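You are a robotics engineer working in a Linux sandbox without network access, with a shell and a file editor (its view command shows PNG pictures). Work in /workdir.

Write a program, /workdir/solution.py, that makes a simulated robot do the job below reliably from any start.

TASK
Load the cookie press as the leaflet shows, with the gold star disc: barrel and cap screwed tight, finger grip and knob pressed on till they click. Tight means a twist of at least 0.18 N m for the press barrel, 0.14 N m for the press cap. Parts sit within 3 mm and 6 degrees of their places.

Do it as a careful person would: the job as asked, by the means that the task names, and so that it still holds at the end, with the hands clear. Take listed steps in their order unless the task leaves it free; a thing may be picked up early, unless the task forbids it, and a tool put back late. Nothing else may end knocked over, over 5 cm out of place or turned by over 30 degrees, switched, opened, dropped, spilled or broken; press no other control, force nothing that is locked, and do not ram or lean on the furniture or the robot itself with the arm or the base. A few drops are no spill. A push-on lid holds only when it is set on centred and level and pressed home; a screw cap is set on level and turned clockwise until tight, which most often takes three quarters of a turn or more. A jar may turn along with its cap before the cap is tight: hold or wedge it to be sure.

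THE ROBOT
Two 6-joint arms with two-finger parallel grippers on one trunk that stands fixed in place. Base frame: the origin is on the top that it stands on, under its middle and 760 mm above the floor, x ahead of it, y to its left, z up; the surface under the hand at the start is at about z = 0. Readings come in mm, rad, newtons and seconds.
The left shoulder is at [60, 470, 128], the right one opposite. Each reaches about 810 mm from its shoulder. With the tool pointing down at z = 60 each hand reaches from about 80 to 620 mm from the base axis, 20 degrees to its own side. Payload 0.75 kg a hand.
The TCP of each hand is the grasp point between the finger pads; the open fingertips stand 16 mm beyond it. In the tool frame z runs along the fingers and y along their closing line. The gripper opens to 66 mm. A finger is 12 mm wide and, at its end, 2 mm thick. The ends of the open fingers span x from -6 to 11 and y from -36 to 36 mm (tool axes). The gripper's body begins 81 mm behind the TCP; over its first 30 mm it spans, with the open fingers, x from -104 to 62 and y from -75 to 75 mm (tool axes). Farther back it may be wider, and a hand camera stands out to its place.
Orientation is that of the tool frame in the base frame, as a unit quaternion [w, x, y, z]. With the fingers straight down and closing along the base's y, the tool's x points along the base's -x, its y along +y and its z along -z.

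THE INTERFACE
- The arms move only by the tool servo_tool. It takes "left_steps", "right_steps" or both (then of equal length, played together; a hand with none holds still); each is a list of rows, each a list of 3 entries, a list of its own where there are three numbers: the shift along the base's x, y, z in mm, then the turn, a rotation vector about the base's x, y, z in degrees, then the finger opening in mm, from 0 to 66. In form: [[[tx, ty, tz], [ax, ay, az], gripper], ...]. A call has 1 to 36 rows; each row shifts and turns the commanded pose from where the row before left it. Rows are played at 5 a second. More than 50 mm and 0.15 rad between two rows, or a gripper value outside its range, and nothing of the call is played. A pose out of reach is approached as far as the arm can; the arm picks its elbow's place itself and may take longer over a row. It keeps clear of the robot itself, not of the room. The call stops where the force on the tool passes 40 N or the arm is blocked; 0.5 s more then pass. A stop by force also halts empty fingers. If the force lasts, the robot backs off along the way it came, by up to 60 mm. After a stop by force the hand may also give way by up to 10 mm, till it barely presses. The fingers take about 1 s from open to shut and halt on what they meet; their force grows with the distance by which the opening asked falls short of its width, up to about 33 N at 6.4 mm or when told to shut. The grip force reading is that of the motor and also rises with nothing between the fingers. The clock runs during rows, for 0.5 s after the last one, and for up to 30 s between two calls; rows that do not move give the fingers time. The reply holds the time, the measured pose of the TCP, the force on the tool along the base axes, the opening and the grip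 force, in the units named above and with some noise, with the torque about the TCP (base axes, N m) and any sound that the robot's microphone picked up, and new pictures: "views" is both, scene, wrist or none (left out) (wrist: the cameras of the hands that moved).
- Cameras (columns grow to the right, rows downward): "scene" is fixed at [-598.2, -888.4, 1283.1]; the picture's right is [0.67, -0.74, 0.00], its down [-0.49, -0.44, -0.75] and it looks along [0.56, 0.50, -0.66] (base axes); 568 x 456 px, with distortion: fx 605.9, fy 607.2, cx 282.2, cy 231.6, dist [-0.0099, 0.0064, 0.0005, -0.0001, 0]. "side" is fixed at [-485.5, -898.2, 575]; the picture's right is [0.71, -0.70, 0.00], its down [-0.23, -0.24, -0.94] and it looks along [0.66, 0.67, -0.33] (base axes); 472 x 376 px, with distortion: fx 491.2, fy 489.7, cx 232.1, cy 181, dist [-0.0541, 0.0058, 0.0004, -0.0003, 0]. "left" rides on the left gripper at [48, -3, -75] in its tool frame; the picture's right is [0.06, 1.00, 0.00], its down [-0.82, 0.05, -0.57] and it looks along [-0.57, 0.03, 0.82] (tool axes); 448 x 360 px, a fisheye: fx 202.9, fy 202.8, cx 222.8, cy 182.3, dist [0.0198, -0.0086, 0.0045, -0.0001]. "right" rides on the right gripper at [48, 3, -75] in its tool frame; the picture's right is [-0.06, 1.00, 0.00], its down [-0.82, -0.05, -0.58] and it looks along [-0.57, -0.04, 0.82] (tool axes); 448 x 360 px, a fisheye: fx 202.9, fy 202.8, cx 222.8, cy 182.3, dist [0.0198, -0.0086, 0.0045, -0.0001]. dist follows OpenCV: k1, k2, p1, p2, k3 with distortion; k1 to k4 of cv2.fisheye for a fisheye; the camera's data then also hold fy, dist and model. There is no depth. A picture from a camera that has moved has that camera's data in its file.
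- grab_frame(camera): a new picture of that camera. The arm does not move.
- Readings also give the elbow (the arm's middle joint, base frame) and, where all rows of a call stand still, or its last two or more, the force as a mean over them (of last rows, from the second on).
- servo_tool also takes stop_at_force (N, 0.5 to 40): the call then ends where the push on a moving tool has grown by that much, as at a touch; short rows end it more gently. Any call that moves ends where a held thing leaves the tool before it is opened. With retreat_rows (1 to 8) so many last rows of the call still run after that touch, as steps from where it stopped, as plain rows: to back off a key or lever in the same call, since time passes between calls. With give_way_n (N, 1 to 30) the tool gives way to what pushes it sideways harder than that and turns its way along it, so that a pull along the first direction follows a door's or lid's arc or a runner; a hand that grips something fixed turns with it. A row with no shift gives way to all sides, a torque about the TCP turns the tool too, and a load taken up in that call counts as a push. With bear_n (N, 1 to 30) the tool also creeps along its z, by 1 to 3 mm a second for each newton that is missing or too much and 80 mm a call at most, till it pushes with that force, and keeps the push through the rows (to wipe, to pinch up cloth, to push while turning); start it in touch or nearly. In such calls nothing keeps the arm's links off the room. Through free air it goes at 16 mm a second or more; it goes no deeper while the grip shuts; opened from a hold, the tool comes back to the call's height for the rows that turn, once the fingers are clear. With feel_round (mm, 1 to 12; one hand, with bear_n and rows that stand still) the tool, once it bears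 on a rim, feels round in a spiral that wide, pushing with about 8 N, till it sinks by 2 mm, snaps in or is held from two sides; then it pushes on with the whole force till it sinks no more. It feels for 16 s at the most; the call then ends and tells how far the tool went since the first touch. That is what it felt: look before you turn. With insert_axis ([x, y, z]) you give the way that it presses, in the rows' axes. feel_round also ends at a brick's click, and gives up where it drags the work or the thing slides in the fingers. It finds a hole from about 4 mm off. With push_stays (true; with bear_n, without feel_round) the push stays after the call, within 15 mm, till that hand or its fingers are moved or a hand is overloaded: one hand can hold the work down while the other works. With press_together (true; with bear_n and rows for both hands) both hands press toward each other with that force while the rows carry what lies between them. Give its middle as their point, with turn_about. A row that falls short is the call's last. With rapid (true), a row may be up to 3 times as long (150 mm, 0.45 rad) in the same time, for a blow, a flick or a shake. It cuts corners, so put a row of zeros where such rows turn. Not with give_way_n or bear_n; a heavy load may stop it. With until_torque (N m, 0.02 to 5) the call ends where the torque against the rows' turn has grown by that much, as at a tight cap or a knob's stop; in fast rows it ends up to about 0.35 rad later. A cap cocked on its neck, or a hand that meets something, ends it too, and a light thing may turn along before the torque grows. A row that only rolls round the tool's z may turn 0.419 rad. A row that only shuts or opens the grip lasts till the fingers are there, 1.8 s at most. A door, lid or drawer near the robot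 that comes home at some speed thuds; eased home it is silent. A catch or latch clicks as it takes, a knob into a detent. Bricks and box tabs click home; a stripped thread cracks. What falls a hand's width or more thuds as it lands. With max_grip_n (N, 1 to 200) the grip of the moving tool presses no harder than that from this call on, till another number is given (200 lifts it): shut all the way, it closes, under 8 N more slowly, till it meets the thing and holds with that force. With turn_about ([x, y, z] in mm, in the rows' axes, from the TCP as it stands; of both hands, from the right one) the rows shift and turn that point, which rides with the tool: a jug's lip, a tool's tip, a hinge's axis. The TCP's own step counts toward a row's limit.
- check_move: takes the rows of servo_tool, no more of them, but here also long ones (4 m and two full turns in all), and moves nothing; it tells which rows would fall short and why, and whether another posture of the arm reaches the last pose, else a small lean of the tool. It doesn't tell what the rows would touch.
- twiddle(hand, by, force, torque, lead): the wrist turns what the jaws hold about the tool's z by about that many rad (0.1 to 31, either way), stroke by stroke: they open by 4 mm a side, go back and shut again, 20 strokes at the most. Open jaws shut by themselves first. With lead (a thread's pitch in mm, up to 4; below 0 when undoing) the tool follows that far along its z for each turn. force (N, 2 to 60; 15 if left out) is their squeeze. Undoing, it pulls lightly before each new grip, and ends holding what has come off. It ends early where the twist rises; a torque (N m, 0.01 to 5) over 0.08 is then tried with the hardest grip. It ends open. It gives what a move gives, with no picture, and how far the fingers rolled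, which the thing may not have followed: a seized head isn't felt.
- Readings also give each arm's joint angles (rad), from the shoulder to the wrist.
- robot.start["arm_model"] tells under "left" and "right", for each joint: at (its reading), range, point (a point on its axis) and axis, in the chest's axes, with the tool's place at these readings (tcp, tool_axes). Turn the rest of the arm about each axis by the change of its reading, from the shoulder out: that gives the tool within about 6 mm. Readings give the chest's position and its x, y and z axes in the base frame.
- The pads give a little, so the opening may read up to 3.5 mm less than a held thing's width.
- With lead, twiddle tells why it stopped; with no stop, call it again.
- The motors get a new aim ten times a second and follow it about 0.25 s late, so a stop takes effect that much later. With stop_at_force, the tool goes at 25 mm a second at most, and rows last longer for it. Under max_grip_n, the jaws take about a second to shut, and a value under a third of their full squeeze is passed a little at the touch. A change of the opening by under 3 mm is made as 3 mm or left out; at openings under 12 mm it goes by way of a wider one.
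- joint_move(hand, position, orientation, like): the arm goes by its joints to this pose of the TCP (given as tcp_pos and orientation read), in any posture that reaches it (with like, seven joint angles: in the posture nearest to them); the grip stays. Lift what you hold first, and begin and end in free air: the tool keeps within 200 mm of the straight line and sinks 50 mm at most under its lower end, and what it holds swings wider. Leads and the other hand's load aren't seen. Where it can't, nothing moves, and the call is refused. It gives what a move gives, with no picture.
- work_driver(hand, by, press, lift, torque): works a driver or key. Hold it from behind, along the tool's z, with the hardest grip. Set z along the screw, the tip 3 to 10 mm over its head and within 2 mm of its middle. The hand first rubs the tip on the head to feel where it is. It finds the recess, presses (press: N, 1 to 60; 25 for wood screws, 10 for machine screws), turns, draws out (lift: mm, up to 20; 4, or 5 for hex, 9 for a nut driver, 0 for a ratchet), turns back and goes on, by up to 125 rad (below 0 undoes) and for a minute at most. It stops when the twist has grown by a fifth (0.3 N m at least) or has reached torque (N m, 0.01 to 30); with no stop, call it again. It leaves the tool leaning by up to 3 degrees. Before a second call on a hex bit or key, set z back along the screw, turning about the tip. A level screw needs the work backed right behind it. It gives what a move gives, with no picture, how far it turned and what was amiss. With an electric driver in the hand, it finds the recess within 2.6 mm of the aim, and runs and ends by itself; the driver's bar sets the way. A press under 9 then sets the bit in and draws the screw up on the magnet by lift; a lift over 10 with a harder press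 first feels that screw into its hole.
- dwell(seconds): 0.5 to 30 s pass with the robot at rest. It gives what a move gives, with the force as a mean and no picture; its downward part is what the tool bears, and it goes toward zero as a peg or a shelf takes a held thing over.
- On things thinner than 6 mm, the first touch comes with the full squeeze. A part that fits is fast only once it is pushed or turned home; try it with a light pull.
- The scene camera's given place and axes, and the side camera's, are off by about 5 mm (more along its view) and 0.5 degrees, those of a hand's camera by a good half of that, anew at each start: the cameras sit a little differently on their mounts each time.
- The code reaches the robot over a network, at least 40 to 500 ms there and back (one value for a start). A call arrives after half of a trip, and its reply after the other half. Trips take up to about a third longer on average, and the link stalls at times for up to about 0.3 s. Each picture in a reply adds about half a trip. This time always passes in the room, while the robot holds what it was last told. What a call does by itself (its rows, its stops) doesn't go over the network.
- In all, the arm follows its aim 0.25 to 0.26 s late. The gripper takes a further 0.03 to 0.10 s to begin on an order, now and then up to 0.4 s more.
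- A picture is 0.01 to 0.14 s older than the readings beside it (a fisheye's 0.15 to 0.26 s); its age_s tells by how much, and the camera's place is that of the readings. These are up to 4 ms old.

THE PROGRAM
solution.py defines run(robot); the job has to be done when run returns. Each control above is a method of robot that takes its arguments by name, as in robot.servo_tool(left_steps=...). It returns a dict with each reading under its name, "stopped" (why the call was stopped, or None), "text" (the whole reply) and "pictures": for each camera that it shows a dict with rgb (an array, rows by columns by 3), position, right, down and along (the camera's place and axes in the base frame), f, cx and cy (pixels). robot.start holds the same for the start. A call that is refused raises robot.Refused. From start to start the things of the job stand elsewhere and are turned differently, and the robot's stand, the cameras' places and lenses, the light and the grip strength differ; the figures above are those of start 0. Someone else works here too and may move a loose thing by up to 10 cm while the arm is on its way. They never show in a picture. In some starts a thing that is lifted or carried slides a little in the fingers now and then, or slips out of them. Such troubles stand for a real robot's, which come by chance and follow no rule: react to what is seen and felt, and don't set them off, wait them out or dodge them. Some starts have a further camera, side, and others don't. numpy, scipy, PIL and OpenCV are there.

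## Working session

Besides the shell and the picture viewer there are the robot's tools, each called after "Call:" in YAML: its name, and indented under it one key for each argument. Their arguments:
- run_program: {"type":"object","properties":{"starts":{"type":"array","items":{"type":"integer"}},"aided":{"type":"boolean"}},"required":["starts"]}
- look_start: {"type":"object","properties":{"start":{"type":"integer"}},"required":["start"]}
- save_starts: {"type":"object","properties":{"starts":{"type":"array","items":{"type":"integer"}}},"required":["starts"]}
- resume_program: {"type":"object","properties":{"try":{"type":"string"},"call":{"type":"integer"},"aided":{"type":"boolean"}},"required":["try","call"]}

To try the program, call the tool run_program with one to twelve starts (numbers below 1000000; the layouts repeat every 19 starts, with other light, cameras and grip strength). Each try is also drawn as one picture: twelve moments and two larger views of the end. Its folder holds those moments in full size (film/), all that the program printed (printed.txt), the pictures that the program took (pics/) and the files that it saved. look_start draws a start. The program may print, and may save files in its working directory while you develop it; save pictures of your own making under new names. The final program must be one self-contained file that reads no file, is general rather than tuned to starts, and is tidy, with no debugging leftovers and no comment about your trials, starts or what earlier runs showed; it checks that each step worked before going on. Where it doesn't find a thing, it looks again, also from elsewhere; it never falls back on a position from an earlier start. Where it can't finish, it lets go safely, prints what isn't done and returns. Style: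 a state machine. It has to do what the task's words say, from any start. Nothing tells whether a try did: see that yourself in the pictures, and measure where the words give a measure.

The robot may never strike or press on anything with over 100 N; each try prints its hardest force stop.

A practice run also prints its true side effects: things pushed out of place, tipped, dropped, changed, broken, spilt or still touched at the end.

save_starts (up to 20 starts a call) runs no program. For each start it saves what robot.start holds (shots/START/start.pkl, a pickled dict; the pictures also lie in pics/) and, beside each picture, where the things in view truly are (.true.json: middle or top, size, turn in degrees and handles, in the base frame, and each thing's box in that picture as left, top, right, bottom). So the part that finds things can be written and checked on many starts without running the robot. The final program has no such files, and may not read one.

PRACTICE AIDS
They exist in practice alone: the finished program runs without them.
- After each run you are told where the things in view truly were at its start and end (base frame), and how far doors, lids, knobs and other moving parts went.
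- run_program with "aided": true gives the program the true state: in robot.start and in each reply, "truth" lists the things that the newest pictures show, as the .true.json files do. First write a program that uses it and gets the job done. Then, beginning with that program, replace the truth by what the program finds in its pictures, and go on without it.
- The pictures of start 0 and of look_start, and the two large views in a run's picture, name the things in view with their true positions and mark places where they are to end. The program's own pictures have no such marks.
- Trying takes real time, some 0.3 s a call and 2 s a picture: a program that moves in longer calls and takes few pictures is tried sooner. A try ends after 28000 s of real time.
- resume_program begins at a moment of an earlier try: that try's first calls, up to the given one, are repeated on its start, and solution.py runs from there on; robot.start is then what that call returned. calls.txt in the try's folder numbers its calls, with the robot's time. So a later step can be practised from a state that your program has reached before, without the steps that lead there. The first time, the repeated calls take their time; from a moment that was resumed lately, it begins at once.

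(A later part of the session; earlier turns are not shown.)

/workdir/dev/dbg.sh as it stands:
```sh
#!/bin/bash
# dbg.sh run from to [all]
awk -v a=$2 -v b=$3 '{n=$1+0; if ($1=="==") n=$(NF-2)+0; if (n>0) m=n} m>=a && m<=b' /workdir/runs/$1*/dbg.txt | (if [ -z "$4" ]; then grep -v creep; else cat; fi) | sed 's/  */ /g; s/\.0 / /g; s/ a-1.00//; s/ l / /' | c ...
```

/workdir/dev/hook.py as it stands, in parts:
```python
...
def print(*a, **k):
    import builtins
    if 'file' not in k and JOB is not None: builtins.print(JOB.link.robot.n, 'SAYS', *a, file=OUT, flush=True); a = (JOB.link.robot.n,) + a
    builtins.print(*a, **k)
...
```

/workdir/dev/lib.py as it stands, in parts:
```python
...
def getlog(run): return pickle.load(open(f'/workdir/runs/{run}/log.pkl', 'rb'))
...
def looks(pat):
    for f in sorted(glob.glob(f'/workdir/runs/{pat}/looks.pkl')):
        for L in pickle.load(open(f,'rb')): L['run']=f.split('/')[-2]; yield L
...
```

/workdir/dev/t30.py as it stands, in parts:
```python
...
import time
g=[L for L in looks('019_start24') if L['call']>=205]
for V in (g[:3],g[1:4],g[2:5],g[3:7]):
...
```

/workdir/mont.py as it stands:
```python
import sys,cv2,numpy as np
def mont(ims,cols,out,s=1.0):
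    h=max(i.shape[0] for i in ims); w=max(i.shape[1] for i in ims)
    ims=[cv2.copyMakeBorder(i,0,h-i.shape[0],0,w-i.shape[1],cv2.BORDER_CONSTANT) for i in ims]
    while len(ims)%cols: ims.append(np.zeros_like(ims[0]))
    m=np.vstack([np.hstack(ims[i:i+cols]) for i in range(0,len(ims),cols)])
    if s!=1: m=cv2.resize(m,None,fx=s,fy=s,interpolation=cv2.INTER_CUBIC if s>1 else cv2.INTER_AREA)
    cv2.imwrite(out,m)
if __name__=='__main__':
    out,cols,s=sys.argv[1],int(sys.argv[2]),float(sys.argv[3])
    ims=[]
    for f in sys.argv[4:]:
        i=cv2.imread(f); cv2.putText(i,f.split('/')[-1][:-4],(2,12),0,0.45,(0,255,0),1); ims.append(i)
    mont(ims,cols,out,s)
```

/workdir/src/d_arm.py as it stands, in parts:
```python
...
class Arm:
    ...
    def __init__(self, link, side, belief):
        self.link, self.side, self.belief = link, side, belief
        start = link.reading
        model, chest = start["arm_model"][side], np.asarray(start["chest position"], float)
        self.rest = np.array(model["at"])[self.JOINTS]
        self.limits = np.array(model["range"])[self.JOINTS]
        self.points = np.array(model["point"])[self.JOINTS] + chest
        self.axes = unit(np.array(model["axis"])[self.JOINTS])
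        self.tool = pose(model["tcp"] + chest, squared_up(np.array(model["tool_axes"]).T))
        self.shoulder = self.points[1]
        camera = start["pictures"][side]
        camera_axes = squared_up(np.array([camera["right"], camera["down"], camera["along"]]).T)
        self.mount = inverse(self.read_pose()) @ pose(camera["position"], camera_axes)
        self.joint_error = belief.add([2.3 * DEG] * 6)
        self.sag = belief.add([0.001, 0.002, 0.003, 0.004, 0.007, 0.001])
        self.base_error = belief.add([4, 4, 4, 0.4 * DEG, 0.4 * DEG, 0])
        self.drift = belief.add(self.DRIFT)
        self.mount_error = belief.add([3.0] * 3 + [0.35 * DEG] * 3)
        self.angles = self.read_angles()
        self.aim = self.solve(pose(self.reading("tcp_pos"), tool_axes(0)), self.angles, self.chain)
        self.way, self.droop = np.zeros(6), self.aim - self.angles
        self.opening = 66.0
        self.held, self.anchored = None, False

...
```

```bash
cd /workdir/dev && cat > t31.py <<'EOF'
from lib import *
import itertools
order=['foot','star','barrel','dough','plunger','cap','grip','knob']
out={}
for (run,st),g in itertools.groupby(looks(sys.argv[1]),lambda L:(L['run'],L['state'])):
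    if not st.startswith('CARRY'): continue
    g=list(g); k=g[0]['step']; stack=order[:order.index(k)]; s=[]
    for L in g:
        d=np.linalg.norm((L['poses'][k]-L['poses']['foot'])[:2,3])
        a=[L['ag'][p] for p in stack if p in L['ag']]
        s.append('%d:%.2f'%(d,max(a,default=-1)))
        if d<8 and len(s)>1 and int(s[-2].split(':')[0])<8: break
    out.setdefault(k,[]).append(' '.join(s[-4:]))
for k,v in out.items(): print(k,' | '.join(v))
log=getlog('019_start24'); print(np.array(log[0][2]['arm_model']['left']['range']).T)
EOF
OMP_NUM_THREADS=1 python3 t31.py '019*'
```

```text
Traceback (most recent call last):
  File "/workdir/dev/t31.py", line 5, in <module>
    for (run,st),g in itertools.groupby(looks(sys.argv[1]),lambda L:(L['run'],L['state'])):
                      ~~~~~~~~~~~~~~~~~^^^^^^^^^^^^^^^^^^^^^^^^^^^^^^^^^^^^^^^^^^^^^^^^^^^
  File "/workdir/dev/t31.py", line 5, in <lambda>
    for (run,st),g in itertools.groupby(looks(sys.argv[1]),lambda L:(L['run'],L['state'])):
                                                                              ~^^^^^^^^^
KeyError: 'state'
```

```bash
cd /workdir/dev && cat > t31.py <<'EOF'
from lib import *
import itertools
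order=['foot','star','barrel','dough','plunger','cap','grip','knob']
out={}
for (run,st),g in itertools.groupby(looks(sys.argv[1]),lambda L:(L['run'],L['held'])):
    if not st: continue
    g=list(g); k=st; stack=order[:order.index(k)]; s=[]
    for L in g:
        d=np.linalg.norm((L['poses'][k]-L['poses']['foot'])[:2,3])
        a=[L['ag'][p] for p in stack if p in L['ag']]
        s.append('%d:%.2f'%(d,max(a,default=-1)))
        if d<8 and len(s)>1 and int(s[-2].split(':')[0])<8: break
    out.setdefault(k,[]).append(' '.join(s[-3:]))
for k,v in out.items(): print(k,' | '.join(v))
log=getlog('019_start24'); print(np.array(log[0][2]['arm_model']['left']['range']).T)
EOF
OMP_NUM_THREADS=1 python3 t31.py '019*'; cd ..; dev/dbg.sh 019_start27 580 598 all; dev/dbg.sh 019_start33 0 2000 | grep -A40 "== SCREW cap" | cut -c1-110 | head -70
```

```text
star 36:0.86 1:0.76 1:0.88 | 37:0.89 0:0.80 0:0.80 | 34:0.64 1:0.85 1:0.82 | 37:0.72 1:0.82 1:0.90 | 33:0.92 2:0.84 2:0.78 | 43:0.75 0:0.85 0:0.71 | 33:0.90 1:0.87 1:0.82 | 34:0.90 1:0.91 1:0.88 | 35:0.76 1:0.85 1:0.91
barrel 59:0.91 0:0.73 0:0.78 | 56:0.94 0:0.72 0:0.73 | 62:0.93 1:0.64 1:0.64 | 62:0.63 0:0.73 1:0.89 | 57:0.94 1:0.70 1:0.78 | 59:0.84 3:0.75 4:0.73 | 57:1.00 1:0.80 1:0.80 | 58:0.94 2:0.75 2:0.71 | 57:0.93 1:0.62 0:0.59
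dough 44:0.87 3:0.80 3:0.79 | 41:0.79 1:0.88 1:0.82 | 42:1.00 1:0.72 1:0.71 | 205:-1.00 205:-1.00 | 42:0.86 1:0.78 1:0.73 | 43:0.92 3:0.82 3:0.78 | 42:0.80 1:0.80 1:0.80 | 40:0.89 1:0.71 2:0.71 | 39:0.77 0:0.74 0:0.72
plunger 69:1.00 0:0.87 1:0.89 | 63:0.90 1:0.77 1:0.75 | 71:-1.00 2:0.88 2:0.87 | 65:0.87 0:0.81 0:0.83 | 66:1.00 2:0.94 2:0.90 | 36:0.95 2:0.79 2:0.90 | 60:0.92 1:0.78 1:0.77
cap 124:0.95 | 118:0.80 117:0.86 | 37:0.89 3:0.97 3:0.94 | 47:0.96 1:0.97 0:0.93 | 42:0.92 2:1.00 3:1.00 | 53:0.81 2:0.72 2:0.71 | 61:0.67 4:0.80 4:0.67
grip 52:0.94 2:0.90 2:0.95 | 52:0.91 1:0.94 1:0.91 | 41:1.00 1:0.94 1:0.94 | 42:0.78 0:0.78 0:0.81 | 41:0.82 1:0.93 2:0.90
knob 42:0.94 0:0.94 0:0.94 | 0:0.95 1:1.00 | 41:0.87 0:0.94 0:0.96 | 0:0.96 1:0.87 | 44:0.72 1:1.00 1:0.93 | 1:0.93 2:0.87
[[-3.05 -1.82  0.    0.03 -3.05 -1.83 -3.05]
 [ 3.05  1.22  0.    3.11  3.05  2.2   3.05]]
580 creep z 149.1 [0.1 -0.5 7.4] F [-2.2 5.1 -2.0] Tz -0.01 w 31.8 
== PRESS finger grip t 753 call 580 cpu 50
581 creep z 149 [-0.6 0.9 -1.4] F [-1.5 4.7 2.1] Tz 0.01 w 31.8 
582 creep z 149 [-0.5 1 -0.3] F [-2 2.6 1.1] Tz -0.02 w 31.8 
583 creep z 148.8 [-0.5 0.8 -0.2] F [-0.6 1.9 0.9] Tz 0.01 w 31.8 
584 creep z 148.8 [0.3 0.1 -1.4] F [-2.1 4.3 0.9] Tz 0.01 w 31.8 
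585 creep z 148.1 [0.4 0.1 -0.8] F [-2.4 3 3.7] Tz -0.01 w 31.8 
586 creep z 148.1 [0.2 0.2 -1.5] F [-2.7 5.3 5.6] Tz 0.03 w 31.8 
587 creep z 148.2 [-0.2 0.8 -1.5] F [-2.1 5.6 5.1] Tz 0.00 w 31.8 
588 creep z 148 [-0.2 1 -1.4] F [-1.8 5.2 8.0] Tz 0.02 w 31.8 
589 lean 8 q6 -0.03 z 147.9 [0.5 0 0.2] tilt 0.1 F [-1.3 4.4 9.8] Tz 0.04 w 31.8 
590 lean 11 q6 -0.04 z 147.5 [0.8 -0.1 0.5] tilt 0.3 F [-0.5 3.2 12.8] Tz 0.00 w 31.8 
591 lean 14 q6 -0.04 z 146.7 [1 -0.7 1.3] tilt 0.4 F [-2.1 1.4 14.8] Tz -0.02 w 31.8 {'heard': 'snap'} ['heard: snap']
592 lean 1 q6 -0.04 z 152.7 [-0.4 -0.1 -0.2] tilt 0.1 F [1.4 -1.9 -1.8] Tz 0.01 w 31.8 
593 creep z 152.7 [-0.1 -0.2 1.5] F [1.1 -1.2 -5.9] Tz 0.01 w 31.8 
594 creep z 152.9 [0.6 -0.7 1.3] F [-0.6 0.4 -7.5] Tz 0.00 w 31.8 
595 creep z 152.9 [0.2 -0.4 1.4] F [0.2 -0.7 -6.9] Tz -0.02 w 31.8 
596 creep z 154 [0.3 -0.4 0.4] F [-0.9 0.5 -8.6] Tz -0.02 w 31.8 
597 grip 57 force 0 F [0.8 -0.8 -2.6] Tz -0.02 w 57 
598 glide [189 121 189] [-0.9 3.3 -3.3] yaw -72 lean 22 F [0.7 0.2 -3.8] Tz 0.03 w 57 
== CHECK finger grip t 775 call 598 cpu 50
== SCREW cap t 605 call 414 cpu 38
421 look cap [189.9 118.6 133.3] t0.3 a0.51 (true [190 115 133] y53 t0) barrel [188.5 118.8 25.8] t0.5 a0.71 (
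422 lean 10 q6 2.03 z 155.5 [-0.5 -0.4 0.3] tilt 0.5 F [-0.8 1.4 6.5] Tz 0.04 w 20.8 
423 lean 10 q6 1.41 z 155 [-0.7 -0.5 0.5] tilt 0.7 F [-1.5 2.6 6.4] Tz 0.05 w 20.8 
424 lean 10 q6 0.82 z 154.6 [-0.9 -0.2 0.4] tilt 0.5 F [-1.1 3.6 7.8] Tz 0.05 w 20.8 
425 lean 10 q6 0.23 z 154.5 [-0.8 0.2 0.1] tilt 0.5 F [-0.6 3.3 8.4] Tz 0.03 w 20.8 
426 lean 10 q6 -0.36 z 154.1 [-0.9 -0.1 0.4] tilt 0.6 F [-1 3.5 6.6] Tz 0.02 w 20.8 
427 lean 10 q6 -0.93 z 154 [-0.9 -0 0.1] tilt 0.6 F [1.1 -4.6 7.9] Tz 0.05 w 20.9 
428 lean 10 q6 -1.52 z 153.7 [-0.8 -0 0.2] tilt 0.4 F [1.6 -4.4 7.7] Tz 0.06 w 20.9 
429 lean 10 q6 -2.12 z 153.5 [-0.8 -0 0.3] tilt 0.3 F [3 -5.2 6.5] Tz 0.02 w 20.9 
430 lean 10 q6 -2.61 z 153.2 [-0.8 -0.1 0.3] tilt 0.1 F [1.1 -6.3 6.9] Tz -0.01 w 20.9 
431 lean 1 q6 -2.61 z 153.3 [-0 0.1 -0.1] tilt 0 F [-0.1 -3.8 -2.7] Tz -0.02 w 20.9 
437 grip 66 force 0.1 F [0.8 -1.6 -1.1] Tz -0.05 w 66 
438 look cap [190 121.4 131.2] t1.1 a0.76 (true [190 118 131] y110 t0) barrel [189.8 121.2 25.8] t0.5 a0.63 (t
439 glide [189 123 172] [-0.8 0.4 -5.4] yaw 141 lean 0 F [0.6 1.8 -0.5] Tz 0.01 w 66 
442 look cap [190.3 121.7 131.7] t1.1 a0.80 (true [190 118 131] y110 t0) barrel [189.7 121.3 25.8] t0.5 a0.57 
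446 grip 0 200 force 32.9 F [1.4 -4.1 0.5] Tz 0.01 w 20.6 
447 lean 10 q6 2.10 z 153.7 [-0.2 -0.4 0.6] tilt 0.2 F [1.1 -1.7 12.0] Tz 0.11 w 20.6 
448 lean 10 q6 1.50 z 153.5 [-0.2 0.3 0.3] tilt 0.2 F [-1.7 3.1 11.6] Tz 0.08 w 20.6 
449 lean 10 q6 0.91 z 153.3 [-0.3 -0 0.2] tilt 0.3 F [0.2 2 10.9] Tz 0.04 w 20.6 
450 lean 10 q6 0.31 z 153 [-0.2 -0 0.3] tilt 0.3 F [0.2 1.1 11.2] Tz 0.00 w 20.6 
451 lean 10 q6 -0.28 z 152.8 [-0.2 0 0.2] tilt 0.4 F [1 2.7 11.3] Tz 0.03 w 20.6 
452 lean 10 q6 -0.88 z 152.5 [-0.5 0.1 0.3] tilt 0.2 F [1.9 -0.1 15.3] Tz 0.03 w 20.6 
453 lean 10 q6 -1.48 z 152.3 [-0.4 0.2 0.2] tilt 0.3 F [2 -2.6 18.4] Tz 0.02 w 20.6 
454 lean 10 q6 -2.09 z 152 [-0.6 0.2 0.3] tilt 0.2 F [2.4 -2.9 16.1] Tz 0.03 w 20.6 
455 lean 10 q6 -2.69 z 151.8 [-0.5 0.2 0.3] tilt 0.1 F [0.7 1.7 16.6] Tz 0.02 w 20.6 
456 lean 1 q6 -2.69 z 152 [-0 0.1 -0.2] tilt 0 F [0.4 -1.2 1.9] Tz 0.00 w 20.6 
463 grip 66 force 0 F [0 0 -2.5] Tz -0.01 w 65.5 
464 look cap [188.8 124.6 129.8] t0.7 a0.85 (true [189 121 130] y160 t0) barrel [188.6 124.3 25.8] t0.4 a0.63 
465 glide [185 124 170] [0.9 2.5 -5.5] yaw 139 lean 0 F [1.1 -5 1.6] Tz -0.01 w 65.5 
468 look cap [189.1 124.7 130.3] t0.9 a0.77 (true [189 121 130] y160 t0) barrel [188.4 124.4 25.8] t0.4 a0.56 
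470 grip 0 200 force 33.2 F [1.9 -2.4 -0.2] Tz -0.01 w 20.4 
471 lean 10 q6 2.10 z 152.2 [-0.2 -0.5 0.4] tilt 0.1 F [0.1 -1 12.3] Tz 0.04 w 20.4 
472 lean 10 q6 1.50 z 152.1 [0.2 -0.4 0.0] tilt 0.1 F [0.1 -2.6 13.6] Tz 0.06 w 20.4 
473 lean 10 q6 0.91 z 151.4 [0 -0.2 0.7] tilt 0.3 F [-0.5 1.6 10.5] Tz 0.15 w 20.4 
474 lean 14 q6 0.80 z 150.8 [0.1 -0.2 0.7] tilt 0.2 F [0.1 -0.5 19.5] Tz 0.16 w 20.4 
475 lean 18 q6 0.68 z 149.7 [-0 -0.1 1.0] tilt 0.1 F [0.3 -1.1 21.2] Tz 0.20 w 20.5 
476 lean 22 q6 0.57 z 149.1 [-0.1 -0.3 0.7] tilt 0.2 F [-0.2 -0.6 22.7] Tz 0.23 w 20.6 
477 lean 26 q6 0.46 z 149 [-0.1 -0.4 0.1] tilt 0.2 F [-0.1 -0.3 29.7] Tz 0.36 w 20.6 
478 lean 23 q6 0.33 z 149.1 [0.2 -0.1 -0.2] tilt 0.1 F [0.8 -2 17.0] Tz 0.25 w 20.6 
479 lean 27 q6 0.23 z 148.9 [0.2 -0.3 0.2] tilt 0.1 F [-0.5 -0.2 35.8] Tz 0.47 w 20.6 
```

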